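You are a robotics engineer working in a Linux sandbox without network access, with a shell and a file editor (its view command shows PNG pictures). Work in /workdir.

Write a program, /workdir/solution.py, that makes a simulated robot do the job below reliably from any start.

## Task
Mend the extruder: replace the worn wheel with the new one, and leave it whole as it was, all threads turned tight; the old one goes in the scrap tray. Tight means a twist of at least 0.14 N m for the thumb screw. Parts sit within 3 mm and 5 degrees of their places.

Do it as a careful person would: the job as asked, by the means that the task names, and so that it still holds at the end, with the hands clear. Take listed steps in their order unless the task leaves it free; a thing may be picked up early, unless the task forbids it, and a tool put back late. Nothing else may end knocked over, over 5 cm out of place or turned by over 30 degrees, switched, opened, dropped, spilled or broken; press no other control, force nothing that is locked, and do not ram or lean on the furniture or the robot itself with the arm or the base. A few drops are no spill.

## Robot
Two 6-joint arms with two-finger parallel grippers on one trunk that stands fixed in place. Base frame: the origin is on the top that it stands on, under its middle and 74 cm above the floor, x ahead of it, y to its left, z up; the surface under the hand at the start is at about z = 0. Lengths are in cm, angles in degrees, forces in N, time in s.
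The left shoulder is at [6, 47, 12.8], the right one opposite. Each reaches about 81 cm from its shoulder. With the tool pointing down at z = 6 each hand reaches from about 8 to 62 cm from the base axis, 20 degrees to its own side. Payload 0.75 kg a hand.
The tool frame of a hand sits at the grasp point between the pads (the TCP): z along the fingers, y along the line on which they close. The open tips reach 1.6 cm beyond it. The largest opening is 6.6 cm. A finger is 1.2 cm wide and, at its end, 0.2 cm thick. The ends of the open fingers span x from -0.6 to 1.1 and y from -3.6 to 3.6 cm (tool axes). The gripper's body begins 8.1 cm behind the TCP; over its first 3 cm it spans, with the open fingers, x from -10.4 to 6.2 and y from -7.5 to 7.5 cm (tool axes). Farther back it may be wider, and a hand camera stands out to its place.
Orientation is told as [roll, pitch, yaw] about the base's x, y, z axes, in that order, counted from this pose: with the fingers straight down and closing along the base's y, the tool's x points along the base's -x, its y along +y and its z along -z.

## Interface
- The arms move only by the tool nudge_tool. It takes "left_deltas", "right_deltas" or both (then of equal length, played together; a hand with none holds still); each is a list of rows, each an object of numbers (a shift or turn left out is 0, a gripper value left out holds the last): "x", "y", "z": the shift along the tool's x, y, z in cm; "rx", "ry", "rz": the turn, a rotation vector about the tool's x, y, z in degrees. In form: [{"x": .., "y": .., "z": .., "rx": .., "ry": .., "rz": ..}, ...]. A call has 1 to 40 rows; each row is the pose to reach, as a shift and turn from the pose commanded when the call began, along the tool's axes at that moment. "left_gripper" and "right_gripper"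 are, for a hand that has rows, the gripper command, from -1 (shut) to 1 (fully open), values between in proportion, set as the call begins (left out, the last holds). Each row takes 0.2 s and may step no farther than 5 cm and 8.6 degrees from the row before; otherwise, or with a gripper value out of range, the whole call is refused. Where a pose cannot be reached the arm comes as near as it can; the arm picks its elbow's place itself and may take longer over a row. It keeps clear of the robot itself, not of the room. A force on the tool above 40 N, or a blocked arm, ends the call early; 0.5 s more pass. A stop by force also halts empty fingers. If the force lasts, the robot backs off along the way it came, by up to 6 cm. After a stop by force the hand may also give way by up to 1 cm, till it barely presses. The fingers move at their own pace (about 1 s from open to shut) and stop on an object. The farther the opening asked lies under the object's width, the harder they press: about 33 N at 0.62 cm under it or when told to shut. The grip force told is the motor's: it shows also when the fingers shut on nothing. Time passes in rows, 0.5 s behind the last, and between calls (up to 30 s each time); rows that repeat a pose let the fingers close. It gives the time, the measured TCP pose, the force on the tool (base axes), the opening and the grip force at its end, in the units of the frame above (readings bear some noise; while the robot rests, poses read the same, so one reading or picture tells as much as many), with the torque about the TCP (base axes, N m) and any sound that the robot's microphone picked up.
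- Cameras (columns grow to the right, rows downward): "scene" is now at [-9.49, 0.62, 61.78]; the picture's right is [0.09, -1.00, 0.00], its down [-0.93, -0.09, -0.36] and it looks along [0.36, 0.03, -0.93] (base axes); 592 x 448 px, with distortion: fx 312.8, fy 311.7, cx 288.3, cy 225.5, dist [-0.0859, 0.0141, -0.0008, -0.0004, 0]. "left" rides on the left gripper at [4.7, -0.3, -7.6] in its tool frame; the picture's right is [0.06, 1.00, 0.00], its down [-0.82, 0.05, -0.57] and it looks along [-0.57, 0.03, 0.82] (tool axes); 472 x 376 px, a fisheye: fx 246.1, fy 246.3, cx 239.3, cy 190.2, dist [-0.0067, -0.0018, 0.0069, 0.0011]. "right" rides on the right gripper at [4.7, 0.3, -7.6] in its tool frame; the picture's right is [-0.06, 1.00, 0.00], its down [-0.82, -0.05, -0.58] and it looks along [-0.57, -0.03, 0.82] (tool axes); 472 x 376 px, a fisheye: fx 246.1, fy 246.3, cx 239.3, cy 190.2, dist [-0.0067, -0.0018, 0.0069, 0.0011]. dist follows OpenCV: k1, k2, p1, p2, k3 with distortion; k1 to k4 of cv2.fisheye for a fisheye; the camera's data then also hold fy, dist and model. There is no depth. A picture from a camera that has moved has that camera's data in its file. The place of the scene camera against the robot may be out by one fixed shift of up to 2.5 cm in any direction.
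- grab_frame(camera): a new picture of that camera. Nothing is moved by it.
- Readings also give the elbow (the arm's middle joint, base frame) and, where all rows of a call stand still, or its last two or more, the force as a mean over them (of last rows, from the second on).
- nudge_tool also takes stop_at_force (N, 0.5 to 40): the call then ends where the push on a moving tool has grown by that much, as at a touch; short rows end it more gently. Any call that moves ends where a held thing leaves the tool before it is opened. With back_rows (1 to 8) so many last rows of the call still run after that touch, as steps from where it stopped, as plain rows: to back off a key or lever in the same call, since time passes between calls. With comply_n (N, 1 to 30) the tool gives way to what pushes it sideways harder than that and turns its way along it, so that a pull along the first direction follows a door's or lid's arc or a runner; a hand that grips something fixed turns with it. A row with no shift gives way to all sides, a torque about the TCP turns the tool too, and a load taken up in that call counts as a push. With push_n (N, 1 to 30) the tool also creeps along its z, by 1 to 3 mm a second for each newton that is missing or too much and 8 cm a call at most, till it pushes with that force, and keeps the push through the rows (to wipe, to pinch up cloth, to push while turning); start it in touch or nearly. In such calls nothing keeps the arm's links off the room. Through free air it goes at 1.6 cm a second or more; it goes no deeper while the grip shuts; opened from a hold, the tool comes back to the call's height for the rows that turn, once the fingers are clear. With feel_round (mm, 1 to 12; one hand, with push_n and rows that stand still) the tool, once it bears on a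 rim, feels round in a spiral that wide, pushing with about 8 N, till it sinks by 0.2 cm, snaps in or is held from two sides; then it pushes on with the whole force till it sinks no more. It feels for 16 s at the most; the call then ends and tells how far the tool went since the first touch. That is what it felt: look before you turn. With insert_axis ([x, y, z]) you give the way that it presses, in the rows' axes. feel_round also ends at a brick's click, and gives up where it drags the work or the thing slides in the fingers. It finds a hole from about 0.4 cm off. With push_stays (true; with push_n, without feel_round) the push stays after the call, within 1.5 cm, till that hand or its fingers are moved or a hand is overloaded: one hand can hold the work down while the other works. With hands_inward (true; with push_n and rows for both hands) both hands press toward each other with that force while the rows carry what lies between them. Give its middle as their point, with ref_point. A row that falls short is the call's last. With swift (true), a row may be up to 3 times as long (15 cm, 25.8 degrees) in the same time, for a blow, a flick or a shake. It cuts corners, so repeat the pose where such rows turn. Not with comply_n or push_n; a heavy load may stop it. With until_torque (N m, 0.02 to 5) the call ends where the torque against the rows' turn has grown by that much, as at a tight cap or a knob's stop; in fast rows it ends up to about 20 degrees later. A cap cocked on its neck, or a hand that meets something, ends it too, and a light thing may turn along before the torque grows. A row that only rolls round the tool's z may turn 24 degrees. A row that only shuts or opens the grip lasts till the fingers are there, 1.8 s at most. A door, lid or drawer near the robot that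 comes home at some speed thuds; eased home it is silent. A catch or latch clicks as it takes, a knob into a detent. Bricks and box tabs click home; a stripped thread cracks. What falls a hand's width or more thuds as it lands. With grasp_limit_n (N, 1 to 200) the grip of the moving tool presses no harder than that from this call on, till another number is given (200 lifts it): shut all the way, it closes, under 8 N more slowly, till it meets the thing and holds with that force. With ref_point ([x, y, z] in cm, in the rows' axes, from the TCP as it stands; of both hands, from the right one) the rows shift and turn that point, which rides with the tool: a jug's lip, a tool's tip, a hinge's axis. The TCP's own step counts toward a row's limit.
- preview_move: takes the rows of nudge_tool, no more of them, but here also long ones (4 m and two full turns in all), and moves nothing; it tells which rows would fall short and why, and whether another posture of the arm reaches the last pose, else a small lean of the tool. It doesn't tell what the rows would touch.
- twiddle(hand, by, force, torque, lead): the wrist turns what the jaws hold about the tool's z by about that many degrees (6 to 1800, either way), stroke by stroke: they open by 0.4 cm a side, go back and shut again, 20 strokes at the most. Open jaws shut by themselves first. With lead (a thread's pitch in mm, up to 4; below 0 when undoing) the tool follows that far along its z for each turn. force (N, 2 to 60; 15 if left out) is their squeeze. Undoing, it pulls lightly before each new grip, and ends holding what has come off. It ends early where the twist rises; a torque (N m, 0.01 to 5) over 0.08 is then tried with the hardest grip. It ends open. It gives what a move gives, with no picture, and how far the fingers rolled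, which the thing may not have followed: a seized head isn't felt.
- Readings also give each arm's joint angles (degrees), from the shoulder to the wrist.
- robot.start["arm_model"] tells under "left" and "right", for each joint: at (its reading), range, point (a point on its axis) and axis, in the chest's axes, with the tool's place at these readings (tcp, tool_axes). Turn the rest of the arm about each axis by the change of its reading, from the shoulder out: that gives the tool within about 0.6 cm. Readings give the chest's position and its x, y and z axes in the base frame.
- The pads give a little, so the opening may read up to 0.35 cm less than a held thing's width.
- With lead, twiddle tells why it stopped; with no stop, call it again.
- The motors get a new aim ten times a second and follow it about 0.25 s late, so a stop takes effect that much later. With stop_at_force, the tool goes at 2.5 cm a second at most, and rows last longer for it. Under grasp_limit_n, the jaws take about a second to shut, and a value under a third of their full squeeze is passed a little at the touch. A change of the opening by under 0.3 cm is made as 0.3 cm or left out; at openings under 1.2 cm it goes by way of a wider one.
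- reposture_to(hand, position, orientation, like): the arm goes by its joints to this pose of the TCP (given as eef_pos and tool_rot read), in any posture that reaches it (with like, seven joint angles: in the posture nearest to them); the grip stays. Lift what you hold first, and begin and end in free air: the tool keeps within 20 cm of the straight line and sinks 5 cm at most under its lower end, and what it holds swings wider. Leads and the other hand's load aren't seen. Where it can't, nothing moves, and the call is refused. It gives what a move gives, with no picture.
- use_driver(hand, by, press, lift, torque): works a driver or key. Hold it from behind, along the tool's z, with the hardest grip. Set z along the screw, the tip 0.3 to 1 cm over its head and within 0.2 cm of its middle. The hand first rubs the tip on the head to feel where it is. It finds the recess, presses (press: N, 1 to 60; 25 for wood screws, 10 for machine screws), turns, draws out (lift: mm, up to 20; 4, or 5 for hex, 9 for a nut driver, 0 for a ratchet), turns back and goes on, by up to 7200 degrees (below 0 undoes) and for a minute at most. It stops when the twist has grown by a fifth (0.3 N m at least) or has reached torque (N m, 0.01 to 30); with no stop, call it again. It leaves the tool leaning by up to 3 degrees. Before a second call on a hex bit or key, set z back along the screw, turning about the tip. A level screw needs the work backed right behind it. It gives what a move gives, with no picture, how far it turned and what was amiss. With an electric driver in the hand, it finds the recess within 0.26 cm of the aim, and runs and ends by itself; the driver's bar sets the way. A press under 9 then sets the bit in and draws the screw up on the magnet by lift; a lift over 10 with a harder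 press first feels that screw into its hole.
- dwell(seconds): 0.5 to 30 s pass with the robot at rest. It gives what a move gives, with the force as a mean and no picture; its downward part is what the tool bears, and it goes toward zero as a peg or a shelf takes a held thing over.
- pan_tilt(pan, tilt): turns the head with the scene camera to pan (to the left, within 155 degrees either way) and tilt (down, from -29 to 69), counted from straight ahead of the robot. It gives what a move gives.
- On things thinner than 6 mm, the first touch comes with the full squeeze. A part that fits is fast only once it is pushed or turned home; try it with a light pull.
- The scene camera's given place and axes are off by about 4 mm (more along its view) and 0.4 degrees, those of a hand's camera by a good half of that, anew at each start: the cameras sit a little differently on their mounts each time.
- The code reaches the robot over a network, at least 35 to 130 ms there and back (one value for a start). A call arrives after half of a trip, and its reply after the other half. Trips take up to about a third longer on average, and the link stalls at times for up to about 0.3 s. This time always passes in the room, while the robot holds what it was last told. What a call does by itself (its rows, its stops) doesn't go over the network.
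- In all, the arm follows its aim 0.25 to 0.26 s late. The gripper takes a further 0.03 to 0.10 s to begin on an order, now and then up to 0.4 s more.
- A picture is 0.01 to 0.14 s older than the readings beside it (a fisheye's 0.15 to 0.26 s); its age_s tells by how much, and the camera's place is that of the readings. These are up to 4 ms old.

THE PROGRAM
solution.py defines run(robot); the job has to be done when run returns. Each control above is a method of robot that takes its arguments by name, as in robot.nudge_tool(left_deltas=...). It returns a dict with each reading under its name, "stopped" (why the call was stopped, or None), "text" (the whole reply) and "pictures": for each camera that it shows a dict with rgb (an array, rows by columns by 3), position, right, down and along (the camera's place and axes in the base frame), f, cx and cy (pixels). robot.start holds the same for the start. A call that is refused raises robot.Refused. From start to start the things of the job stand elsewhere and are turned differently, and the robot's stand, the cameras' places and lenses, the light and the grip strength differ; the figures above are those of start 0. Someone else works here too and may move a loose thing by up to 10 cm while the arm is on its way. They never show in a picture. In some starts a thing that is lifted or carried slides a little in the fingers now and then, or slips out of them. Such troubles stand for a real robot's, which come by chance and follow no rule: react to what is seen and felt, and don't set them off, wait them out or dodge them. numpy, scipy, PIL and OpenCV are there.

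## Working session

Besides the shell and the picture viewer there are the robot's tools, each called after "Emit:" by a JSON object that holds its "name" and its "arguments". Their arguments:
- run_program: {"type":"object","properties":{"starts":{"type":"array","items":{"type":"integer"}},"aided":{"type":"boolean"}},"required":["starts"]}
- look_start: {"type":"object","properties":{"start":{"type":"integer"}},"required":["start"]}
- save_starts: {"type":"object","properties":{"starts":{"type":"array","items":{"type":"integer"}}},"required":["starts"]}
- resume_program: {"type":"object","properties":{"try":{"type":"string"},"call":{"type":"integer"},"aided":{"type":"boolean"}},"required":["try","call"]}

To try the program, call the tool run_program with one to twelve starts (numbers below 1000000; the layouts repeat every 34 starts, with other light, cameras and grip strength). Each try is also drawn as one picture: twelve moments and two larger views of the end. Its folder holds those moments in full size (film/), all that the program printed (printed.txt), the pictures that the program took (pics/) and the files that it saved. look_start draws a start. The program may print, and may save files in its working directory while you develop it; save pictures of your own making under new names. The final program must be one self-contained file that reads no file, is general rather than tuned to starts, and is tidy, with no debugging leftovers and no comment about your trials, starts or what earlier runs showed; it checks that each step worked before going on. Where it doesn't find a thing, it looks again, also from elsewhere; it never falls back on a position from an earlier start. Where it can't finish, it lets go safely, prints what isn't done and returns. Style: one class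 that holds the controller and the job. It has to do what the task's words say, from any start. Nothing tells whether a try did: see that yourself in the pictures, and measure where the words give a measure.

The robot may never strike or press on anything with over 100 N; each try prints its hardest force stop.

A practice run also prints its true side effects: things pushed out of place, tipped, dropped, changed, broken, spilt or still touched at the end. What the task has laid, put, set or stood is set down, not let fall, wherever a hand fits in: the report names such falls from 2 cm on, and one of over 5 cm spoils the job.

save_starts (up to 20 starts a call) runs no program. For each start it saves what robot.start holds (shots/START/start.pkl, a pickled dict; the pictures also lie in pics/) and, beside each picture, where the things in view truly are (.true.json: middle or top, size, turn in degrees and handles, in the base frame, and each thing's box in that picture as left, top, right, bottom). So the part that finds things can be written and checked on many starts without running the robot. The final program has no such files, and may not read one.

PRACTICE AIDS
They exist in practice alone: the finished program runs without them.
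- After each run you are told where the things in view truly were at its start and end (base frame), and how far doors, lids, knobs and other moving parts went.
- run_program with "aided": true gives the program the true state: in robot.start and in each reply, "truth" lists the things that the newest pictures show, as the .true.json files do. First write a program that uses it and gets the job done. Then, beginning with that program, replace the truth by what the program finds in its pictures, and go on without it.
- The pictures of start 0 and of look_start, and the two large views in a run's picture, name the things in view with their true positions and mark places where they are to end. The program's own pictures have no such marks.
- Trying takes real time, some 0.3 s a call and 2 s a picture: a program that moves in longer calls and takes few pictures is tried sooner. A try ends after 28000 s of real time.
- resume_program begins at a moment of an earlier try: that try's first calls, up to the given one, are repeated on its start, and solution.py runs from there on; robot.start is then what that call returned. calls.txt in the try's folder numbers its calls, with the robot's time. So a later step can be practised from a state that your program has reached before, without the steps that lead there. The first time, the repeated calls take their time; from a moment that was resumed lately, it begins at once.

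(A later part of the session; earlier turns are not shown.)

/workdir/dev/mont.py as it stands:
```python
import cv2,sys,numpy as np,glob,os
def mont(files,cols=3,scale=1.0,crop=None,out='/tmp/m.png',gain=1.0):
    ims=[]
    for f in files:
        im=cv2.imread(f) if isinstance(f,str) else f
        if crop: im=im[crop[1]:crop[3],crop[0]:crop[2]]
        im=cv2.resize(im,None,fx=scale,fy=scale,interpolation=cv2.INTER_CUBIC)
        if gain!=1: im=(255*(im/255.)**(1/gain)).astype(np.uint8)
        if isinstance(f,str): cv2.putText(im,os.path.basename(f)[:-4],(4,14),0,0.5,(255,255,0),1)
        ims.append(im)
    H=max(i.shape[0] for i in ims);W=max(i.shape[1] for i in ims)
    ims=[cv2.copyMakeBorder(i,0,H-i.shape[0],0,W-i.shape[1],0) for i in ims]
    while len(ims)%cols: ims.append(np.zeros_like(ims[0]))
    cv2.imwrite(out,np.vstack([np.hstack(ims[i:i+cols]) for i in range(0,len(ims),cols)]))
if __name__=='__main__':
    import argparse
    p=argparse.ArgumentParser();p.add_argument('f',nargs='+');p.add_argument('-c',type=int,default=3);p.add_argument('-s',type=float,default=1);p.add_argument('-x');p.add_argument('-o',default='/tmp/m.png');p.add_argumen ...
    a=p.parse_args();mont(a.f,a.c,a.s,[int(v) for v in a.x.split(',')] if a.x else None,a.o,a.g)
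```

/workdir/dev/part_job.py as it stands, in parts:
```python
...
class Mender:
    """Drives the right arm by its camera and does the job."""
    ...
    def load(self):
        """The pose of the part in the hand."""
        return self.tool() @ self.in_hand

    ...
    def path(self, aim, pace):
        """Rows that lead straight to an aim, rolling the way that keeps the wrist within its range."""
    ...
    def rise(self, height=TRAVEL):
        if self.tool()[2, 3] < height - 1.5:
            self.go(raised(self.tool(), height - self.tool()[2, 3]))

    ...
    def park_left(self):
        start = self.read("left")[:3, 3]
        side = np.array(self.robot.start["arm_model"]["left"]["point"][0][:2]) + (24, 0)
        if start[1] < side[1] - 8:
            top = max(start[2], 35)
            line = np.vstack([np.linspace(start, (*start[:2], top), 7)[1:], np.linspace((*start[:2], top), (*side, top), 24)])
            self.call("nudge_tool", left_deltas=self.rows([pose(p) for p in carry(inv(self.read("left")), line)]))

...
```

Emit:
{"name": "run_program", "arguments": {"starts": [17,18,19,20,21,22,23,24,25,26,27,28]}}

```text
start 17: the program ran to its end; ended at 592 s after 427 calls; force stops 0; side effects: none; picture: runs/029_start17/film.png
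truly, at the start (base frame, cm): new wheel middle [8.2, -30.2, 0.8], turned -103.0 degrees; reduction gear middle [12.0, -6.0, 7.8], turned -90.0 degrees; extruder bridge middle [12.0, -6.0, 9.1], turned -90.0 degrees; thumb screw middle [12.0, -1.4, 9.6], turned -90.0 degrees; thumb screw middle [12.0, -10.6, 9.6], turned -90.0 degrees; scrap top [12.0, 14.0, 0.4], turned -90.0 degrees; leaflet middle [42.1, -32.0, 13.3], turned 90.0 degrees; screw block middle [18.0, -24.0, 0.9], turned -90.0 degrees; leaflet middle [35.9, 14.0, 13.3], turned -82.0 degrees
truly, at the end (base frame, cm): reduction gear middle [12.0, -6.0, 7.8], turned -88.0 degrees; extruder bridge middle [12.0, -6.0, 9.1], turned -91.0 degrees; thumb screw middle [12.0, -1.4, 9.6], turned -10.0 degrees; thumb screw middle [12.0, -10.6, 9.6], turned -67.0 degrees; worn wheel middle [12.2, 14.3, 1.2], turned -91.0 degrees; scrap top [12.0, 14.1, 0.4], turned -90.0 degrees; screw block middle [18.0, -24.0, 0.9], turned -90.0 degrees; leaflet middle [42.1, -32.0, 13.3], turned 90.0 degrees; leaflet middle [35.9, 14.0, 13.3], turned -82.0 degrees
The extruder is mended.

start 18: the program ran to its end; ended at 590 s after 430 calls; force stops 0; side effects: none; picture: runs/029_start18/film.png
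truly, at the start (base frame, cm): new wheel middle [19.9, -11.4, 0.8], turned 39.0 degrees; reduction gear middle [12.0, -6.0, 7.8], turned -90.0 degrees; extruder bridge middle [12.0, -6.0, 9.1], turned -90.0 degrees; thumb screw middle [12.0, -1.4, 9.6], turned -90.0 degrees; thumb screw middle [12.0, -10.6, 9.6], turned -90.0 degrees; scrap top [12.0, 14.0, 0.4], turned -90.0 degrees; leaflet middle [42.1, -32.0, 13.3], turned 90.0 degrees; screw block middle [18.0, -24.0, 0.9], turned -90.0 degrees; leaflet middle [35.6, 18.8, 13.3], turned -103.0 degrees
truly, at the end (base frame, cm): reduction gear middle [12.0, -6.0, 7.8], turned -80.0 degrees; extruder bridge middle [12.0, -6.0, 9.1], turned -90.0 degrees; thumb screw middle [12.0, -1.4, 9.6], turned -10.0 degrees; thumb screw middle [12.0, -10.6, 9.6], turned -14.0 degrees; worn wheel middle [11.9, 13.8, 1.2], turned -91.0 degrees; scrap top [11.7, 13.5, 0.4], turned -90.0 degrees; leaflet middle [42.1, -32.0, 13.3], turned 90.0 degrees; screw block middle [18.0, -24.0, 0.9], turned -90.0 degrees; leaflet middle [35.6, 18.8, 13.3], turned -103.0 degrees
The extruder is mended.

start 19: the program ran to its end; ended at 625 s after 433 calls; force stops 0; side effects: none; picture: runs/029_start19/film.png
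truly, at the start (base frame, cm): new wheel middle [3.3, -20.7, 0.8], turned -49.0 degrees; reduction gear middle [12.0, -6.0, 7.8], turned -90.0 degrees; extruder bridge middle [12.0, -6.0, 9.1], turned -90.0 degrees; thumb screw middle [12.0, -1.4, 9.6], turned -90.0 degrees; thumb screw middle [12.0, -10.6, 9.6], turned -90.0 degrees; scrap top [12.0, 14.0, 0.4], turned -90.0 degrees; leaflet middle [42.1, -32.0, 13.3], turned 90.0 degrees; screw block middle [18.0, -24.0, 0.9], turned -90.0 degrees; leaflet middle [42.6, 20.0, 13.3], turned -86.0 degrees; thumb nut middle [64.0, -34.5, 0.7], turned 90.0 degrees
truly, at the end (base frame, cm): reduction gear middle [12.0, -6.0, 7.8], turned -90.0 degrees; extruder bridge middle [12.0, -6.0, 9.1], turned -90.0 degrees; thumb screw middle [12.0, -1.4, 9.6], turned -72.0 degrees; thumb screw middle [12.0, -10.6, 9.6], turned -8.0 degrees; worn wheel middle [12.0, 14.5, 1.2], turned -90.0 degrees; scrap top [12.0, 14.0, 0.4], turned -90.0 degrees; leaflet middle [42.1, -32.0, 13.3], turned 90.0 degrees; screw block middle [18.0, -24.0, 0.9], turned -90.0 degrees; leaflet middle [42.6, 20.0, 13.3], turned -86.0 degrees
The extruder is mended.

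start 20: the program ran to its end; ended at 605 s after 433 calls; force stops 0; side effects: none; picture: runs/029_start20/film.png
truly, at the start (base frame, cm): new wheel middle [11.0, 5.2, 0.8], turned 151.0 degrees; reduction gear middle [12.0, -6.0, 7.8], turned -90.0 degrees; extruder bridge middle [12.0, -6.0, 9.1], turned -90.0 degrees; thumb screw middle [12.0, -1.4, 9.6], turned -90.0 degrees; thumb screw middle [12.0, -10.6, 9.6], turned -90.0 degrees; scrap top [12.0, 14.0, 0.4], turned -90.0 degrees; leaflet middle [42.6, 18.0, 13.3], turned -91.0 degrees; leaflet middle [42.1, -32.0, 13.3], turned 90.0 degrees; screw block middle [18.0, -24.0, 0.9], turned -90.0 degrees; scrap tray middle [12.0, 14.0, 1.3], turned -90.0 degrees; thumb nut middle [64.0, -24.5, 0.7], turned 90.0 degrees; thick ball bearing middle [66.5, -18.5, 0.4], turned 90.0 degrees; thumb nut middle [64.0, -29.5, 0.7], turned 90.0 degrees
truly, at the end (base frame, cm): new wheel middle [12.0, -6.0, 6.2], turned -45.0 degrees; reduction gear middle [12.0, -6.0, 7.8], turned -89.0 degrees; extruder bridge middle [12.0, -6.0, 9.1], turned -90.0 degrees; thumb screw middle [12.0, -1.4, 9.6], turned -3.0 degrees; thumb screw middle [12.0, -10.6, 9.6], turned -9.0 degrees; worn wheel middle [12.3, 14.6, 1.2], turned -90.0 degrees; scrap top [12.1, 14.1, 0.4], turned -90.0 degrees; leaflet middle [42.6, 18.0, 13.3], turned -91.0 degrees; leaflet middle [42.1, -32.0, 13.3], turned 90.0 degrees; screw block middle [18.0, -24.0, 0.9], turned -90.0 degrees; scrap tray middle [12.1, 14.1, 1.3], turned -90.0 degrees
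The extruder is mended.

start 21: the program ran to its end; ended at 587 s after 421 calls; force stops 0; side effects: none; picture: runs/029_start21/film.png
truly, at the start (base frame, cm): new wheel middle [5.4, -19.6, 0.8], turned 56.0 degrees; reduction gear middle [12.0, -6.0, 7.8], turned -90.0 degrees; extruder bridge middle [12.0, -6.0, 9.1], turned -90.0 degrees; thumb screw middle [12.0, -1.4, 9.6], turned -90.0 degrees; thumb screw middle [12.0, -10.6, 9.6], turned -90.0 degrees; scrap top [12.0, 14.0, 0.4], turned -90.0 degrees; leaflet middle [42.1, -32.0, 13.3], turned 90.0 degrees; leaflet middle [35.1, 18.7, 13.3], turned -71.0 degrees; thumb nut middle [64.0, -34.5, 0.7], turned 90.0 degrees; screw block middle [18.0, -24.0, 0.9], turned -90.0 degrees; thumb nut middle [64.0, -29.5, 0.7], turned 90.0 degrees; ring roller middle [69.5, -34.0, 0.7], turned 90.0 degrees; ring roller middle [69.5, -29.5, 0.7], turned 90.0 degrees; ring roller middle [69.5, -25.0, 0.7], turned 90.0 degrees
truly, at the end (base frame, cm): reduction gear middle [12.0, -6.0, 7.8], turned -89.0 degrees; extruder bridge middle [12.0, -6.0, 9.1], turned -90.0 degrees; thumb screw middle [12.0, -1.4, 9.6], turned -5.0 degrees; thumb screw middle [12.0, -10.6, 9.6], turned -6.0 degrees; worn wheel middle [12.1, 14.5, 1.2], turned -90.0 degrees; scrap top [12.1, 14.1, 0.4], turned -90.0 degrees; screw block middle [18.0, -24.0, 0.9], turned -90.0 degrees; leaflet middle [42.1, -32.0, 13.3], turned 90.0 degrees; leaflet middle [35.1, 18.7, 13.3], turned -71.0 degrees
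The extruder is mended.

start 22: the program ran to its end; ended at 728 s after 500 calls; force stops 1, the hardest at 58 N; side effects: none; picture: runs/029_start22/film.png
truly, at the start (base frame, cm): new wheel middle [23.9, -2.3, 0.8], turned -124.0 degrees; reduction gear middle [12.0, -6.0, 7.8], turned -90.0 degrees; extruder bridge middle [12.0, -6.0, 9.1], turned -90.0 degrees; thumb screw middle [12.0, -1.4, 9.6], turned -90.0 degrees; thumb screw middle [12.0, -10.6, 9.6], turned -90.0 degrees; scrap top [12.0, 14.0, 0.4], turned -90.0 degrees; leaflet middle [42.1, -32.0, 13.3], turned 90.0 degrees; leaflet middle [40.6, 19.2, 13.3], turned -82.0 degrees; screw block middle [18.0, -24.0, 0.9], turned -90.0 degrees; scrap tray middle [12.0, 14.0, 1.3], turned -90.0 degrees; thumb nut middle [64.0, -24.5, 0.7], turned 90.0 degrees; thumb nut middle [64.0, -29.5, 0.7], turned 90.0 degrees; thumb nut middle [64.0, -34.5, 0.7], turned 90.0 degrees; thick ball bearing middle [66.5, -18.5, 0.4], turned 90.0 degrees; ring roller middle [69.5, -25.0, 0.7], turned 90.0 degrees; thin ball bearing middle [72.5, -18.5, 0.5], turned 90.0 degrees
truly, at the end (base frame, cm): new wheel middle [12.0, -6.0, 6.2], turned -125.0 degrees; reduction gear middle [12.0, -6.0, 7.8], turned -91.0 degrees; extruder bridge middle [12.0, -6.0, 9.1], turned -90.0 degrees; thumb screw middle [12.0, -1.4, 9.6], turned -25.0 degrees; thumb screw middle [12.0, -10.6, 9.6], turned -163.0 degrees; worn wheel middle [12.0, 14.1, 1.2], turned -90.0 degrees; scrap top [12.1, 13.7, 0.4], turned -90.0 degrees; leaflet middle [40.6, 19.2, 13.3], turned -82.0 degrees; leaflet middle [42.1, -32.0, 13.3], turned 90.0 degrees; screw block middle [18.0, -24.0, 0.9], turned -90.0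 degrees; scrap tray middle [12.1, 13.7, 1.3], turned -90.0 degrees
tighten the first screw: stopped in row 10 (right hand): the force on the tool passed its limit at 58 N (the readings are from after the stop); the commanded pose is now the measured one
The extruder is mended.

start 23: the program ran to its end; ended at 642 s after 455 calls; force stops 0; side effects: none; picture: runs/029_start23/film.png
truly, at the start (base frame, cm): new wheel middle [14.9, 4.4, 0.8], turned 59.0 degrees; reduction gear middle [12.0, -6.0, 7.8], turned -90.0 degrees; extruder bridge middle [12.0, -6.0, 9.1], turned -90.0 degrees; thumb screw middle [12.0, -1.4, 9.6], turned -90.0 degrees; thumb screw middle [12.0, -10.6, 9.6], turned -90.0 degrees; scrap top [12.0, 14.0, 0.4], turned -90.0 degrees; leaflet middle [30.9, 19.9, 13.3], turned -97.0 degrees; leaflet middle [42.1, -32.0, 13.3], turned 90.0 degrees; screw block middle [18.0, -24.0, 0.9], turned -90.0 degrees; belt pulley middle [60.0, 9.0, 0.8], turned 90.0 degrees; output flange middle [67.5, 9.0, 2.3], turned 90.0 degrees; scrap tray middle [12.0, 14.0, 1.3], turned -90.0 degrees; bearing bridge middle [72.5, 20.1, 0.5], turned 90.0 degrees; thick ball bearing middle [66.5, -18.5, 0.4], turned 90.0 degrees; gearbox base middle [73.0, -6.0, 4.1], turned 90.0 degrees; cycloid disc middle [77.0, 9.0, 0.5], turned 90.0 degrees
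truly, at the end (base frame, cm): reduction gear middle [12.0, -6.0, 7.8], turned -89.0 degrees; extruder bridge middle [12.0, -6.0, 9.1], turned -90.0 degrees; thumb screw middle [12.0, -1.4, 9.6], turned -10.0 degrees; thumb screw middle [12.0, -10.6, 9.6], turned -5.0 degrees; worn wheel middle [10.6, 11.8, 1.2], turned -136.0 degrees; scrap top [11.9, 14.2, 0.4], turned -90.0 degrees; leaflet middle [30.9, 19.9, 13.3], turned -97.0 degrees; leaflet middle [42.1, -32.0, 13.3], turned 90.0 degrees; screw block middle [18.0, -24.0, 0.9], turned -90.0 degrees; belt pulley middle [60.0, 9.0, 0.8], turned 90.0 degrees; output flange middle [67.5, 9.0, 2.3], turned 90.0 degrees; scrap tray middle [11.9, 14.2, 1.3], turned -90.0 degrees; bearing bridge middle [72.5, 20.1, 0.5], turned 90.0 degrees; gearbox base middle [73.0, -6.0, 4.1], turned 90.0 degrees
The extruder is mended.

start 24: the program ran to its end; ended at 252 s after 154 calls; force stops 0; side effects: none; picture: runs/029_start24/film.png
truly, at the start (base frame, cm): new wheel middle [22.8, -16.3, 0.8], turned -14.0 degrees; reduction gear middle [12.0, -6.0, 7.8], turned -90.0 degrees; extruder bridge middle [12.0, -6.0, 9.1], turned -90.0 degrees; thumb screw middle [12.0, -1.4, 9.6], turned -90.0 degrees; thumb screw middle [12.0, -10.6, 9.6], turned -90.0 degrees; scrap top [12.0, 14.0, 0.4], turned -90.0 degrees; leaflet middle [42.1, -32.0, 13.3], turned 90.0 degrees; leaflet middle [41.6, 15.7, 13.3], turned -89.0 degrees; screw block middle [18.0, -24.0, 0.9], turned -90.0 degrees; scrap tray middle [12.0, 14.0, 1.3], turned -90.0 degrees; thick ball bearing middle [66.5, -18.5, 0.4], turned 90.0 degrees
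truly, at the end (base frame, cm): new wheel middle [22.8, -16.3, 0.8], turned -14.0 degrees; reduction gear middle [12.0, -6.0, 7.8], turned -90.0 degrees; extruder bridge middle [22.4, -2.1, 0.4], turned -90.0 degrees; thumb screw middle [22.3, 2.5, 1.3], turned 18.0 degrees; thumb screw middle [22.3, -6.7, 1.3], turned 177.0 degrees; scrap top [12.0, 14.0, 0.4], turned -90.0 degrees; scrap tray middle [12.0, 14.0, 1.3], turned -90.0 degrees; screw block middle [18.0, -24.0, 0.9], turned -90.0 degrees; leaflet middle [41.6, 15.7, 13.3], turned -89.0 degrees; leaflet middle [42.1, -32.0, 13.3], turned 90.0 degrees
take off the bridge: the arm fell short
take off the bridge: the arm fell short
take off the bridge: the arm fell short
take off the bridge: the arm fell short
let go: the arm fell short
let go: the arm fell short
let go: the arm fell short
let go: the arm fell short
take the hand away: the arm fell short
take the hand away: the arm fell short
take the hand away: the arm fell short
take the hand away: the arm fell short
Not done: take off the bridge, take off the gear, put the worn wheel in the tray, fit the new wheel, fit the gear, fit the bridge, tighten the first screw, tighten the second screw

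start 25: the program ran to its end; ended at 602 s after 449 calls; force stops 0; side effects: none; picture: runs/029_start25/film.png
truly, at the start (base frame, cm): new wheel middle [6.6, 3.8, 0.8], turned -30.0 degrees; reduction gear middle [12.0, -6.0, 7.8], turned -90.0 degrees; extruder bridge middle [12.0, -6.0, 9.1], turned -90.0 degrees; thumb screw middle [12.0, -1.4, 9.6], turned -90.0 degrees; thumb screw middle [12.0, -10.6, 9.6], turned -90.0 degrees; scrap top [12.0, 14.0, 0.4], turned -90.0 degrees; leaflet middle [34.0, 24.5, 13.3], turned -106.0 degrees; leaflet middle [42.1, -32.0, 13.3], turned 90.0 degrees; screw block middle [18.0, -24.0, 0.9], turned -90.0 degrees; belt pulley middle [60.0, 9.0, 0.8], turned 90.0 degrees; output flange middle [67.5, 9.0, 2.3], turned 90.0 degrees; scrap tray middle [12.0, 14.0, 1.3], turned -90.0 degrees; bearing bridge middle [72.5, 20.1, 0.5], turned 90.0 degrees; thick ball bearing middle [66.5, -18.5, 0.4], turned 90.0 degrees; gearbox base middle [73.0, -6.0, 4.1], turned 90.0 degrees; cycloid disc middle [77.0, 9.0, 0.5], turned 90.0 degrees
truly, at the end (base frame, cm): reduction gear middle [12.0, -6.0, 7.8], turned -88.0 degrees; extruder bridge middle [12.0, -6.0, 9.1], turned -90.0 degrees; thumb screw middle [12.0, -1.4, 9.6], turned -17.0 degrees; thumb screw middle [12.0, -10.6, 9.6], turned -5.0 degrees; worn wheel middle [10.8, 13.8, 1.2], turned -90.0 degrees; scrap top [11.8, 13.4, 0.4], turned -90.0 degrees; leaflet middle [34.0, 24.5, 13.3], turned -106.0 degrees; leaflet middle [42.1, -32.0, 13.3], turned 90.0 degrees; screw block middle [18.0, -24.0, 0.9], turned -90.0 degrees; belt pulley middle [60.0, 9.0, 0.8], turned 90.0 degrees; output flange middle [67.5, 9.0, 2.3], turned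 90.0 degrees; scrap tray middle [11.8, 13.4, 1.3], turned -90.0 degrees; bearing bridge middle [72.5, 20.1, 0.5], turned 90.0 degrees
The extruder is mended.

start 26: the program ran to its end; ended at 632 s after 468 calls; force stops 0; side effects: none; picture: runs/029_start26/film.png
truly, at the start (base frame, cm): new wheel middle [24.3, 0.2, 0.8], turned 161.0 degrees; reduction gear middle [12.0, -6.0, 7.8], turned -90.0 degrees; extruder bridge middle [12.0, -6.0, 9.1], turned -90.0 degrees; thumb screw middle [12.0, -1.4, 9.6], turned -90.0 degrees; thumb screw middle [12.0, -10.6, 9.6], turned -90.0 degrees; scrap top [12.0, 14.0, 0.4], turned -90.0 degrees; leaflet middle [42.1, -32.0, 13.3], turned 90.0 degrees; leaflet middle [36.7, 26.3, 13.3], turned -83.0 degrees; screw block middle [18.0, -24.0, 0.9], turned -90.0 degrees; scrap tray middle [12.0, 14.0, 1.3], turned -90.0 degrees; thumb nut middle [64.0, -29.5, 0.7], turned 90.0 degrees; thick ball bearing middle [66.5, -18.5, 0.4], turned 90.0 degrees
truly, at the end (base frame, cm): new wheel middle [12.0, -6.0, 6.2], turned 161.0 degrees; reduction gear middle [12.0, -6.0, 7.8], turned -78.0 degrees; extruder bridge middle [12.0, -6.0, 9.1], turned -90.0 degrees; thumb screw middle [12.0, -1.4, 9.6], turned -22.0 degrees; thumb screw middle [12.0, -10.6, 9.6], turned -2.0 degrees; worn wheel middle [11.7, 14.7, 1.2], turned -89.0 degrees; scrap top [12.0, 14.2, 0.4], turned -90.0 degrees; leaflet middle [36.7, 26.3, 13.3], turned -83.0 degrees; leaflet middle [42.1, -32.0, 13.3], turned 90.0 degrees; screw block middle [18.0, -24.0, 0.9], turned -90.0 degrees; scrap tray middle [12.0, 14.2, 1.3], turned -90.0 degrees; output flange middle [67.5, 9.0, 2.3], turned 90.0 degrees
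The extruder is mended.

start 27: the program ran to its end; ended at 499 s after 405 calls; force stops 0; side effects: none; picture: runs/029_start27/film.png
truly, at the start (base frame, cm): new wheel middle [8.1, 5.2, 0.8], turned -44.0 degrees; reduction gear middle [12.0, -6.0, 7.8], turned -90.0 degrees; extruder bridge middle [12.0, -6.0, 9.1], turned -90.0 degrees; thumb screw middle [12.0, -1.4, 9.6], turned -90.0 degrees; thumb screw middle [12.0, -10.6, 9.6], turned -90.0 degrees; scrap top [12.0, 14.0, 0.4], turned -90.0 degrees; leaflet middle [38.6, 25.0, 13.3], turned -99.0 degrees; leaflet middle [42.1, -32.0, 13.3], turned 90.0 degrees; screw block middle [18.0, -24.0, 0.9], turned -90.0 degrees; scrap tray middle [12.0, 14.0, 1.3], turned -90.0 degrees
truly, at the end (base frame, cm): new wheel middle [12.0, -6.0, 6.2], turned -13.0 degrees; reduction gear middle [12.3, -2.9, 8.6], turned 56.0 degrees; extruder bridge middle [27.2, -2.0, 0.4], turned -143.0 degrees; thumb screw middle [18.9, -4.6, 1.3], turned -172.0 degrees; thumb screw middle [10.3, -14.6, 1.0], turned -41.0 degrees; worn wheel middle [12.1, 14.1, 1.2], turned -90.0 degrees; scrap top [12.0, 13.4, 0.4], turned -90.0 degrees; leaflet middle [38.6, 25.0, 13.3], turned -99.0 degrees; screw block middle [18.0, -24.6, 0.9], turned -88.0 degrees; leaflet middle [42.1, -32.0, 13.3], turned 90.0 degrees; scrap tray middle [12.0, 13.4, 1.3], turned -90.0 degrees
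take off the bridge: stopped in row 2 (right hand): the held thing left the tool; the commanded pose is now the measured one
fit the gear: the gear is not where it was
fit the gear: the gear does not go onto the shaft
fit the gear: stopped in row 2 (right hand): the held thing left the tool; the commanded pose is now the measured one
fit the gear: the gear is not to be seen
Not done: fit the gear, fit the bridge, tighten the first screw, tighten the second screw

start 28: the program ran to its end; ended at 618 s after 448 calls; force stops 0; side effects: none; picture: runs/029_start28/film.png
truly, at the start (base frame, cm): new wheel middle [18.0, 3.1, 0.8], turned 171.0 degrees; reduction gear middle [12.0, -6.0, 7.8], turned -90.0 degrees; extruder bridge middle [12.0, -6.0, 9.1], turned -90.0 degrees; thumb screw middle [12.0, -1.4, 9.6], turned -90.0 degrees; thumb screw middle [12.0, -10.6, 9.6], turned -90.0 degrees; scrap top [12.0, 14.0, 0.4], turned -90.0 degrees; leaflet middle [42.1, -32.0, 13.3], turned 90.0 degrees; leaflet middle [31.1, 23.5, 13.3], turned -90.0 degrees; screw block middle [18.0, -24.0, 0.9], turned -90.0 degrees; scrap tray middle [12.0, 14.0, 1.3], turned -90.0 degrees; thick ball bearing middle [66.5, -18.5, 0.4], turned 90.0 degrees
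truly, at the end (base frame, cm): new wheel middle [12.0, -6.0, 6.2], turned 167.0 degrees; reduction gear middle [12.0, -6.0, 7.8], turned -91.0 degrees; extruder bridge middle [12.0, -6.0, 9.1], turned -90.0 degrees; thumb screw middle [12.0, -1.4, 9.6], turned -10.0 degrees; thumb screw middle [12.0, -10.6, 9.6], turned -63.0 degrees; worn wheel middle [12.2, 14.6, 1.2], turned -94.0 degrees; scrap top [12.1, 14.2, 0.4], turned -90.0 degrees; leaflet middle [31.1, 23.5, 13.3], turned -90.0 degrees; leaflet middle [42.1, -32.0, 13.3], turned 90.0 degrees; screw block middle [18.0, -24.0, 0.9], turned -90.0 degrees; scrap tray middle [12.1, 14.2, 1.3], turned -90.0 degrees
The extruder is mended.
```

```bash
cd /workdir; sed -n 125,150p runs/029_start24/calls.txt | cut -c1-330; ls runs/029_start24/
```

```text
125 221.7 s nudge_tool
126 222.7 s nudge_tool
127 223.7 s nudge_tool
128 224.7 s nudge_tool
129 225.8 s nudge_tool
130 226.8 s nudge_tool
131 228.2 s nudge_tool
132 229.4 s nudge_tool
133 230.5 s nudge_tool
134 230.9 s preview_move
135 231.9 s nudge_tool
136 233.4 s nudge_tool
137 235.0 s nudge_tool
138 236.2 s nudge_tool
139 237.3 s nudge_tool
140 238.3 s nudge_tool
141 239.4 s nudge_tool
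142 241.2 s nudge_tool
143 242.9 s nudge_tool
144 243.7 s nudge_tool
145 244.6 s nudge_tool
146 245.4 s nudge_tool
147 246.2 s nudge_tool
148 247.1 s nudge_tool
149 247.9 s nudge_tool
150 248.7 s nudge_tool
calls.txt
film
film.png
pics
printed.txt
solution.py
```

View /workdir/runs/029_start24/film.png

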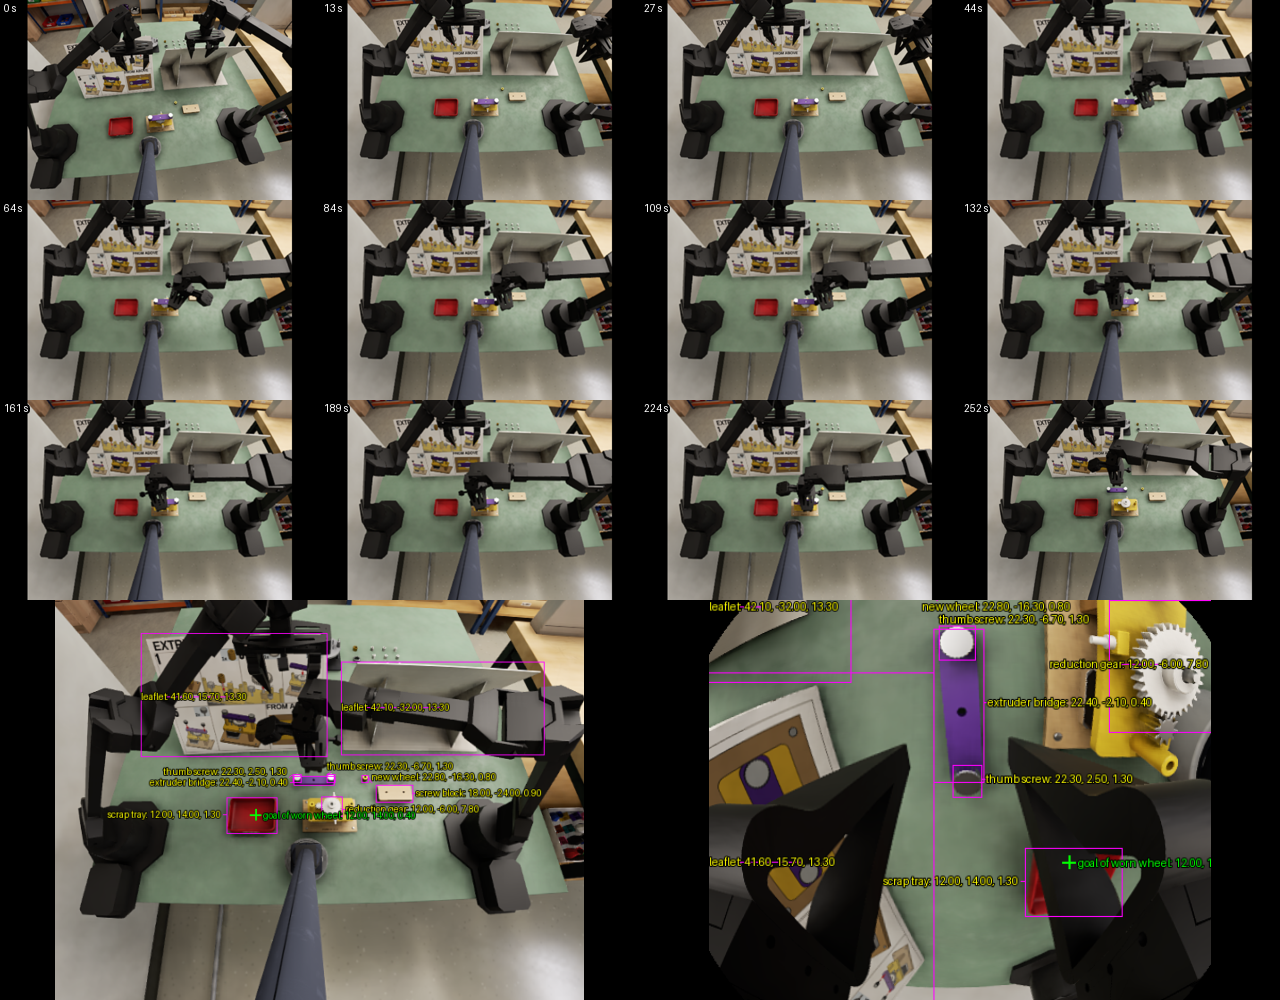

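View /workdir/runs/029_start27/film.png

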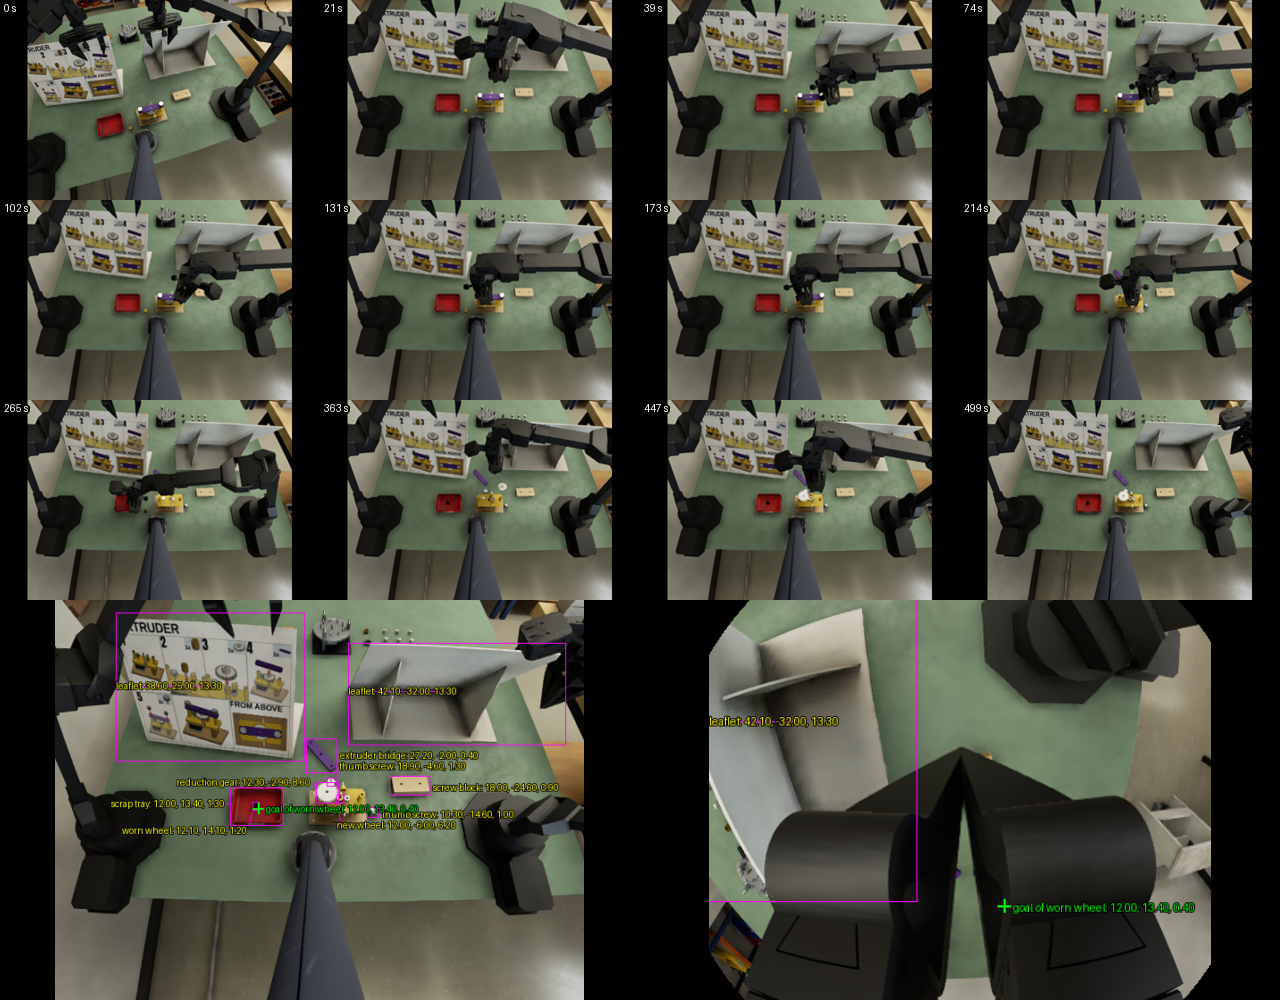

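```bash
cd /workdir; python3 - <<'E'
import pickle,numpy as np,glob,re
for s in range(34):
    st=pickle.load(open(f'/workdir/shots/{s}/start.pkl','rb'))
    print(s,st['left_eef_pos'],st['left_tool_rot'],st['right_eef_pos'],st['right_tool_rot'])
E
for d in runs/028* runs/027_start[45]; do echo $d; grep -A1 "load \[" $d/printed.txt | grep -E "orient" | sed -E 's/.*load/load/' | awk '{print "   ",$0}' | python3 -c "
import sys,re,numpy as np
o=[]
for l in sys.stdin:
    m=re.findall(r'\[([^\]]*)\]',l)
    if len(m)>1:
        a,b=[np.array(x.split(),float) for x in m[:2]]; o.append('%.2f/%s'%(np.abs(a-b).max(),l.split()[-1]))
print(' '.join(o))"; done
```

```text
0 [28.98, 1.99, 24.95] [0.7, 0.3, -0.1] [39.66, -41.75, 28.26] [-0.3, 0.5, -0.4]
1 [39.62, 46.92, 24.87] [0.1, 0.6, 0.0] [32.46, -39.43, 25.34] [0.1, 0.4, 0.1]
2 [30.04, 47.01, 31.19] [0.1, 0.5, -0.3] [30.37, -28.75, 31.53] [0.0, 0.4, 0.1]
3 [39.65, 47.02, 24.84] [-0.1, 0.6, -0.1] [31.96, -26.97, 25.23] [-0.3, 0.4, 0.0]
4 [39.65, 46.98, 24.84] [0.1, 0.6, -0.1] [32.68, -34.99, 25.25] [-0.2, 0.5, 0.1]
5 [39.67, 47.08, 27.33] [0.1, 0.6, -0.1] [30.17, -29.04, 27.8] [-0.3, 0.3, 0.0]
6 [28.82, 3.65, 24.98] [0.7, 0.4, -0.2] [30.55, -28.61, 28.72] [-0.3, 0.3, 0.1]
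7 [34.85, 6.5, 24.99] [0.7, 0.4, -0.1] [32.91, -25.85, 25.2] [-0.4, 0.5, 0.1]
8 [34.89, 6.42, 24.95] [0.7, 0.5, -0.1] [34.9, -23.0, 25.22] [-0.3, 0.5, 0.1]
9 [39.6, 47.01, 24.82] [-0.1, 0.6, -0.1] [32.11, -26.82, 25.29] [-0.2, 0.4, 0.0]
10 [28.95, 2.09, 25.01] [0.7, 0.3, -0.1] [42.25, -35.95, 25.15] [-0.3, 0.6, -0.3]
11 [28.79, 3.85, 27.23] [0.7, 0.4, -0.1] [31.23, -27.77, 31.18] [-0.2, 0.5, 0.1]
12 [33.5, 11.44, 25.12] [0.4, 0.6, -0.2] [25.82, -13.26, 29.82] [-0.5, 0.3, 0.1]
13 [27.59, 9.09, 27.7] [0.7, 0.4, -0.1] [28.95, -20.4, 27.97] [-0.3, 0.3, 0.1]
14 [34.78, 6.77, 25.06] [0.6, 0.4, -0.2] [33.7, -24.87, 25.29] [-0.3, 0.4, 0.2]
15 [34.51, 8.13, 24.95] [0.7, 0.5, -0.1] [32.84, -25.95, 28.12] [-0.4, 0.4, 0.0]
16 [34.29, 8.98, 25.03] [0.6, 0.4, -0.1] [33.46, -25.15, 25.2] [-0.4, 0.4, 0.1]
17 [39.75, 46.93, 30.45] [0.1, 0.6, 0.0] [28.77, -30.36, 30.9] [-0.2, 0.5, 0.0]
18 [39.67, 47.02, 27.49] [0.1, 0.6, -0.2] [29.2, -20.12, 28.03] [-0.2, 0.2, 0.0]
19 [30.02, 47.04, 31.93] [0.0, 0.4, -0.1] [32.17, -36.22, 32.26] [-0.1, 0.4, 0.1]
20 [33.67, 11.17, 27.31] [0.6, 0.4, 0.0] [32.08, -15.05, 25.12] [-0.6, 0.5, 0.0]
21 [39.67, 47.0, 27.01] [-0.1, 0.6, -0.1] [39.28, -38.95, 27.5] [0.0, 0.4, 0.0]
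22 [28.44, 6.04, 27.09] [0.8, 0.3, 0.1] [34.89, -23.11, 25.17] [-0.3, 0.5, 0.1]
23 [40.14, 12.15, 24.98] [0.6, 0.5, -0.1] [31.94, -15.23, 25.12] [-0.5, 0.5, 0.0]
24 [28.84, 3.17, 25.01] [0.6, 0.3, 0.0] [33.32, -25.36, 25.23] [-0.4, 0.3, 0.0]
25 [39.87, 13.01, 24.96] [0.7, 0.5, -0.1] [31.16, -16.92, 25.14] [-0.6, 0.4, -0.1]
26 [35.04, 5.55, 25.04] [0.6, 0.3, -0.1] [29.95, -18.91, 25.18] [-0.3, 0.3, 0.1]
27 [33.65, 11.17, 24.99] [0.7, 0.5, -0.1] [31.53, -16.07, 25.16] [-0.4, 0.4, 0.0]
28 [27.47, 9.53, 28.81] [0.6, 0.3, 0.0] [30.36, -18.22, 25.19] [-0.4, 0.4, 0.0]
29 [28.95, 2.31, 24.97] [0.7, 0.3, -0.1] [32.07, -26.92, 28.4] [-0.4, 0.2, -0.4]
30 [28.66, 5.03, 28.93] [0.8, 0.4, 0.0] [30.99, -17.23, 27.26] [-0.5, 0.2, 0.0]
31 [30.06, 47.05, 32.58] [0.0, 0.5, -0.1] [26.67, -38.87, 33.37] [-0.1, 0.4, 0.0]
32 [30.11, 47.06, 32.64] [0.1, 0.3, -0.1] [29.13, -30.08, 35.14] [-0.3, 0.3, 0.0]
33 [39.72, 47.07, 30.86] [0.1, 0.6, 0.0] [33.05, -39.92, 31.3] [-0.2, 0.3, 0.0]
runs/028_start10
0.08/2 0.07/0 0.12/0 0.06/0 0.14/0 0.07/0
runs/028_start11
0.03/1 0.07/1 0.12/1 0.07/1 0.10/1 0.04/2 0.03/0
runs/028_start12
0.13/2 0.10/0 0.02/0 0.17/1 0.20/0 0.18/2 0.08/0
runs/028_start13
0.08/2 0.12/1 0.04/1 0.06/0 0.19/0 0.03/1
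runs/028_start14
0.10/2 0.06/0 0.08/0 0.08/0 0.13/0 0.03/1
runs/028_start15
0.07/1 0.06/0 0.05/0 0.09/0 0.09/0 0.12/1 0.04/1
runs/028_start16
0.11/2 0.07/1 0.10/1 0.05/0 0.15/2 0.20/1
runs/028_start2
0.14/1 0.12/0 0.10/1 0.11/0 0.08/1 0.12/1
runs/028_start6
0.06/1 0.08/0 0.08/1 0.16/1 0.08/0 0.04/1
runs/028_start7
0.08/1 0.01/1 0.05/1 0.04/0 0.15/1 0.12/1
runs/028_start8
0.06/2 0.06/0 0.12/1 0.08/0 0.06/2 0.07/2
runs/028_start9
0.04/1 0.13/0 0.12/1 0.11/0 0.02/1 0.06/0
runs/027_start4
0.09/2 0.08/2 0.13/2 0.07/0 0.11/1 0.06/1
runs/027_start5
0.03/1 0.11/0 0.05/0 0.13/0 0.09/2 0.02/0
```

```bash
cd /workdir; cp solution.py dev/safe_029.py; cat > solution.py <<'E'
import sys; sys.path.insert(0,'/workdir/dev')
import part_job as M
def run(robot):
    m=M.Mender(robot)
    m.rise(34); print(m.now['text'][-300:])
    m.park_left(); print(m.now['text'])
E
```

```text
(no output)
```

Emit:
{"name": "run_program", "arguments": {"starts": [24], "aided": true}}

```text
start 24: the program ran to its end; ended at 3 s after 2 calls; force stops 0; side effects: none; picture: runs/030_start24/film.png
truly, at the start (base frame, cm): new wheel middle [22.8, -16.3, 0.8], turned -14.0 degrees; reduction gear middle [12.0, -6.0, 7.8], turned -90.0 degrees; extruder bridge middle [12.0, -6.0, 9.1], turned -90.0 degrees; thumb screw middle [12.0, -1.4, 9.6], turned -90.0 degrees; thumb screw middle [12.0, -10.6, 9.6], turned -90.0 degrees; scrap top [12.0, 14.0, 0.4], turned -90.0 degrees; leaflet middle [42.1, -32.0, 13.3], turned 90.0 degrees; leaflet middle [41.6, 15.7, 13.3], turned -89.0 degrees; screw block middle [18.0, -24.0, 0.9], turned -90.0 degrees; scrap tray middle [12.0, 14.0, 1.3], turned -90.0 degrees; thick ball bearing middle [66.5, -18.5, 0.4], turned 90.0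 degrees
truly, at the end (base frame, cm): new wheel middle [22.8, -16.3, 0.8], turned -14.0 degrees; reduction gear middle [12.0, -6.0, 7.8], turned -90.0 degrees; extruder bridge middle [12.0, -6.0, 9.1], turned -90.0 degrees; thumb screw middle [12.0, -1.4, 9.6], turned -90.0 degrees; thumb screw middle [12.0, -10.6, 9.6], turned -90.0 degrees; scrap top [12.0, 14.0, 0.4], turned -90.0 degrees; leaflet middle [41.6, 15.7, 13.3], turned -89.0 degrees; leaflet middle [42.1, -32.0, 13.3], turned 90.0 degrees; scrap tray middle [12.0, 14.0, 1.3], turned -90.0 degrees; screw block middle [18.0, -24.0, 0.9], turned -90.0 degrees
_force: 0.0
right_joint angles: [38.5, 2.7, 0.0, 63.8, -0.1, 114.0, 38.4]
right_elbow: [11.8, -42.4, 42.49]
right joints allow a turn about the tool's z of: [130.0, -210.0]
chest position: [-0.0, 0.02, 12.8]
chest axes: [[1.0, 0.0, 0.0], [0.0, 1.0, 0.0], [0.0, 0.0, 1.0]]
head pan, tilt: [-5.6, 61.7]
t: 2.6
left_eef_pos: [28.75, 3.43, 28.22]
left_tool_rot: [0.0, -0.2, -0.1]
left_contact_force: [-1.4, 3.6, -1.3]
left_torque: [-0.11, -0.06, 0.02]
left_gripper_width: 6.6
left_grasp_force: 0.0
left_joint angles: [62.5, 40.7, 0.0, 15.9, -0.1, 123.4, 62.3]
left_elbow: [17.1, 25.7, 31.69]
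left hand out of reach, approached as far as the arm can: row 2 (row 2: joint 5 at its end (1 is at the shoulder); short by 0.6 cm and 0.0 degrees)
right_eef_pos: [33.19, -25.42, 34.51]
right_tool_rot: [-0.4, 0.2, 0.0]
right_contact_force: [-2.9, -3.5, -3.7]
right_torque: [0.06, -0.07, -0.02]
right_gripper_width: 6.6
right_grasp_force: 0.1
right_joint angles: [38.5, 2.7, 0.0, 63.7, -0.1, 114.0, 38.4]
right_elbow: [11.8, -42.4, 42.49]
left joints allow a turn about the tool's z of: [230.0, -110.0]
chest position: [-0.0, 0.02, 12.8]
chest axes: [[1.0, 0.0, 0.0], [0.0, 1.0, 0.0], [0.0, 0.0, 1.0]]
head pan, tilt: [-5.6, 61.7]
```

```bash
cd /workdir; ls runs/029_start27/pics/*.png | xargs -n1 basename | tr '\n' ' '; f=$(ls runs/029_start27/pics/*right.png | tail -32 | head -20); python3 dev/mont.py $f -c 5 -s 0.8 -x 70,0,410,300 -g 1.2
```

```text
000_left.png 000_right.png 000_scene.png 006_right.png 008_right.png 010_right.png 014_scene.png 016_right.png 023_scene.png 027_right.png 030_right.png 078_right.png 081_right.png 127_right.png 129_right.png 144_right.png 146_right.png 172_right.png 174_right.png 190_right.png 192_right.png 196_right.png 201_right.png 217_right.png 219_right.png 226_right.png 235_right.png 242_right.png 245_right.png 251_right.png 254_right.png 267_right.png 280_right.png 311_right.png 313_right.png 318_right.png 321_right.png 323_right.png 325_right.png 331_right.png 333_right.png 337_right.png 340_right.png 353_right.png 361_right.png 368_right.png 375_right.png 382_right.png 387_right.png 401_right.png 413_right.png 416_right.png 419_right.png 422_right.png 425_right.png 431_scene.png 433_right.png 435_right.png 439_right.png 443_right.png 448_right.png 
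```

View /tmp/m.png

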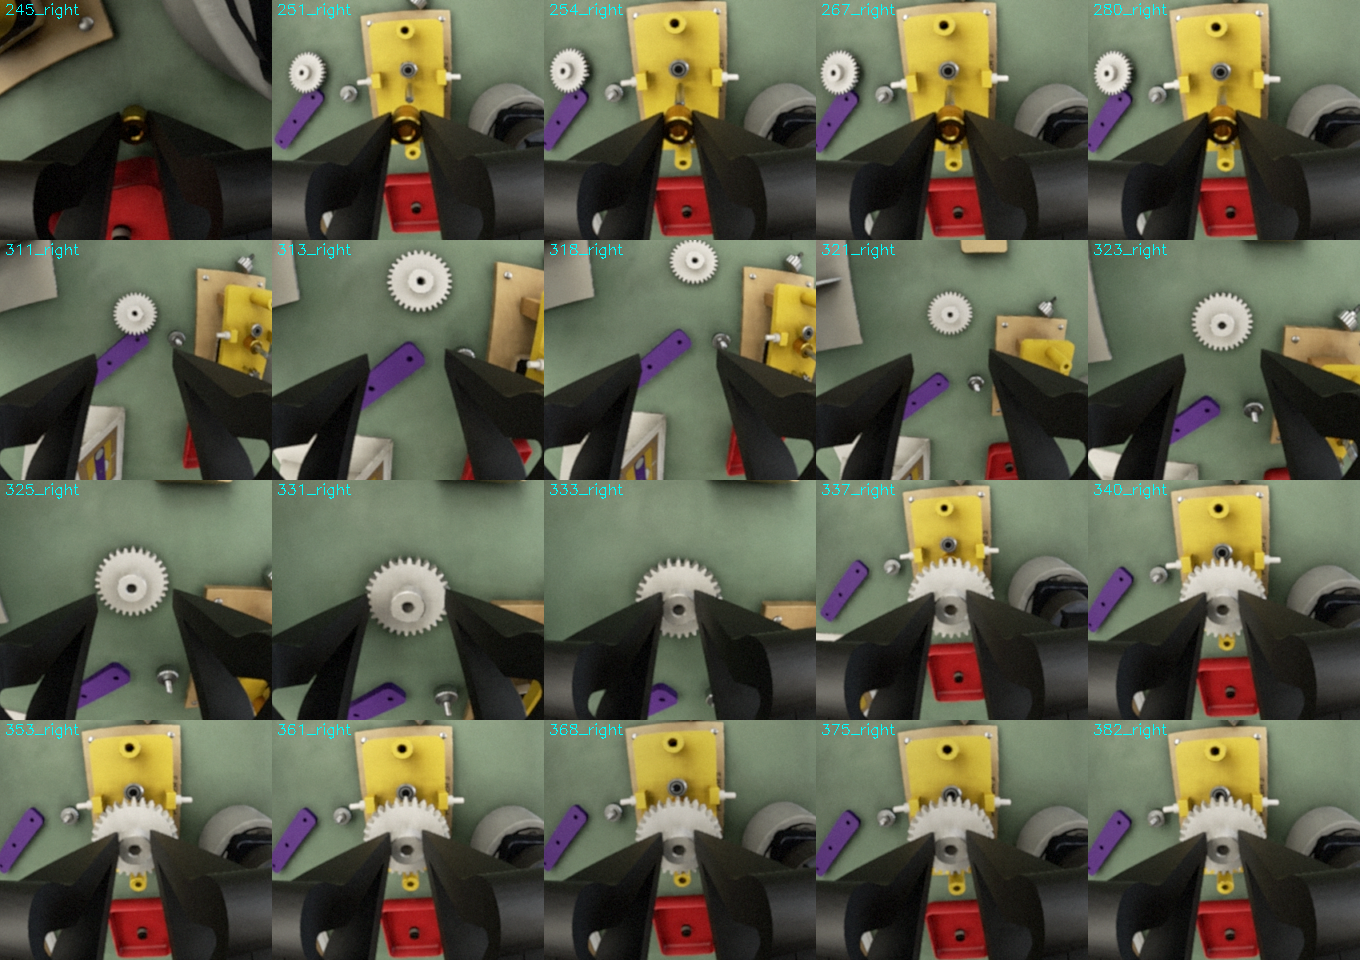

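```bash
cd /workdir; for d in runs/028* runs/027_start[2345]; do echo -n "${d#runs/} "; grep -E "let go [a-z]" $d/printed.txt | sed -E 's/.*let go ([a-z]+).*\[.* ([-0-9.]+) *\]/\1 \2/' | tr '\n' ' '; echo; done; python3 - <<'E'
import sys; sys.path.insert(0,'/workdir/dev')
from mont import mont
import cv2
R='/workdir/runs/029_start27/pics/'
def c(f,x,y,r=40): 
    im=cv2.imread(f); return im[max(y-r,0):max(y-r,0)+2*r,x-r:x+r]
R0='/workdir/runs/026_start0/pics/'
import glob
ims=[c(R+'331_right.png',288,272),c(R+'325_right.png',280,250),c(R+'323_right.png',277,212),c(R+'321_right.png',358,82),c(R+'318_right.png',383,28),c(R+'311_right.png',378,28),c(R+'321_right.png',268,178),c(R+'254_right.png',238,155),c(R+'245_right.png',238,155),c(R+'242_right.png',238,155),c(R+'235_right.png',238,155),c(R+'226_right.png',238,125)]
mont(ims,4,4,gain=1.2)
E
```

```text
028_start10 bridge 0.03 gear -0. worn 1.12 new 5.44 gear 6.97 bridge 8.74 
028_start11 bridge -0. gear -0.08 worn 0.84 new 5.38 gear 7.04 bridge 8.77 
028_start12 bridge -0. gear 0.03 worn 0.83 new 5.45 gear 7.08 bridge 8.66 
028_start13 bridge 0.04 gear -0.03 worn 0.79 new 5.46 gear 7.03 bridge 8.75 
028_start14 bridge 0.03 gear -0.03 worn 0.68 new 5.45 gear 7.07 bridge 8.68 
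028_start15 bridge 0.04 gear 0.07 worn 0.67 new 5.43 gear 6.96 bridge 8.74 
028_start16 bridge -0.01 gear -0.05 worn 0.65 new 5.45 gear 7.01 bridge 8.72 
028_start2 bridge 0.04 gear -0.01 worn 0.84 new 5.5 gear 6.89 bridge 8.69 
028_start6 bridge 0. worn 0.73 new 5.44 gear 6.95 bridge 8.72 
028_start7 bridge 0.01 gear -0.07 worn 0.64 new 5.38 gear 6.98 bridge 8.74 
028_start8 bridge -0.09 gear 0.04 worn 0.75 new 5.43 gear 7.04 bridge 8.84 
028_start9 bridge 0.01 gear -0.05 worn 1.02 new 5.57 gear 6.86 bridge 8.78 
027_start2 bridge 0.04 gear -0.01 worn 0.03 worn 0.03 worn 0.04 worn -0. 
027_start3 gear 0.01 worn 0.91 
027_start4 bridge -0.03 gear -0.06 worn 0.57 new 5.43 gear 6.93 bridge 8.73 
027_start5 bridge -0. gear 0.03 worn 0.49 new 5.41 gear 7.01 bridge 8.72 
```

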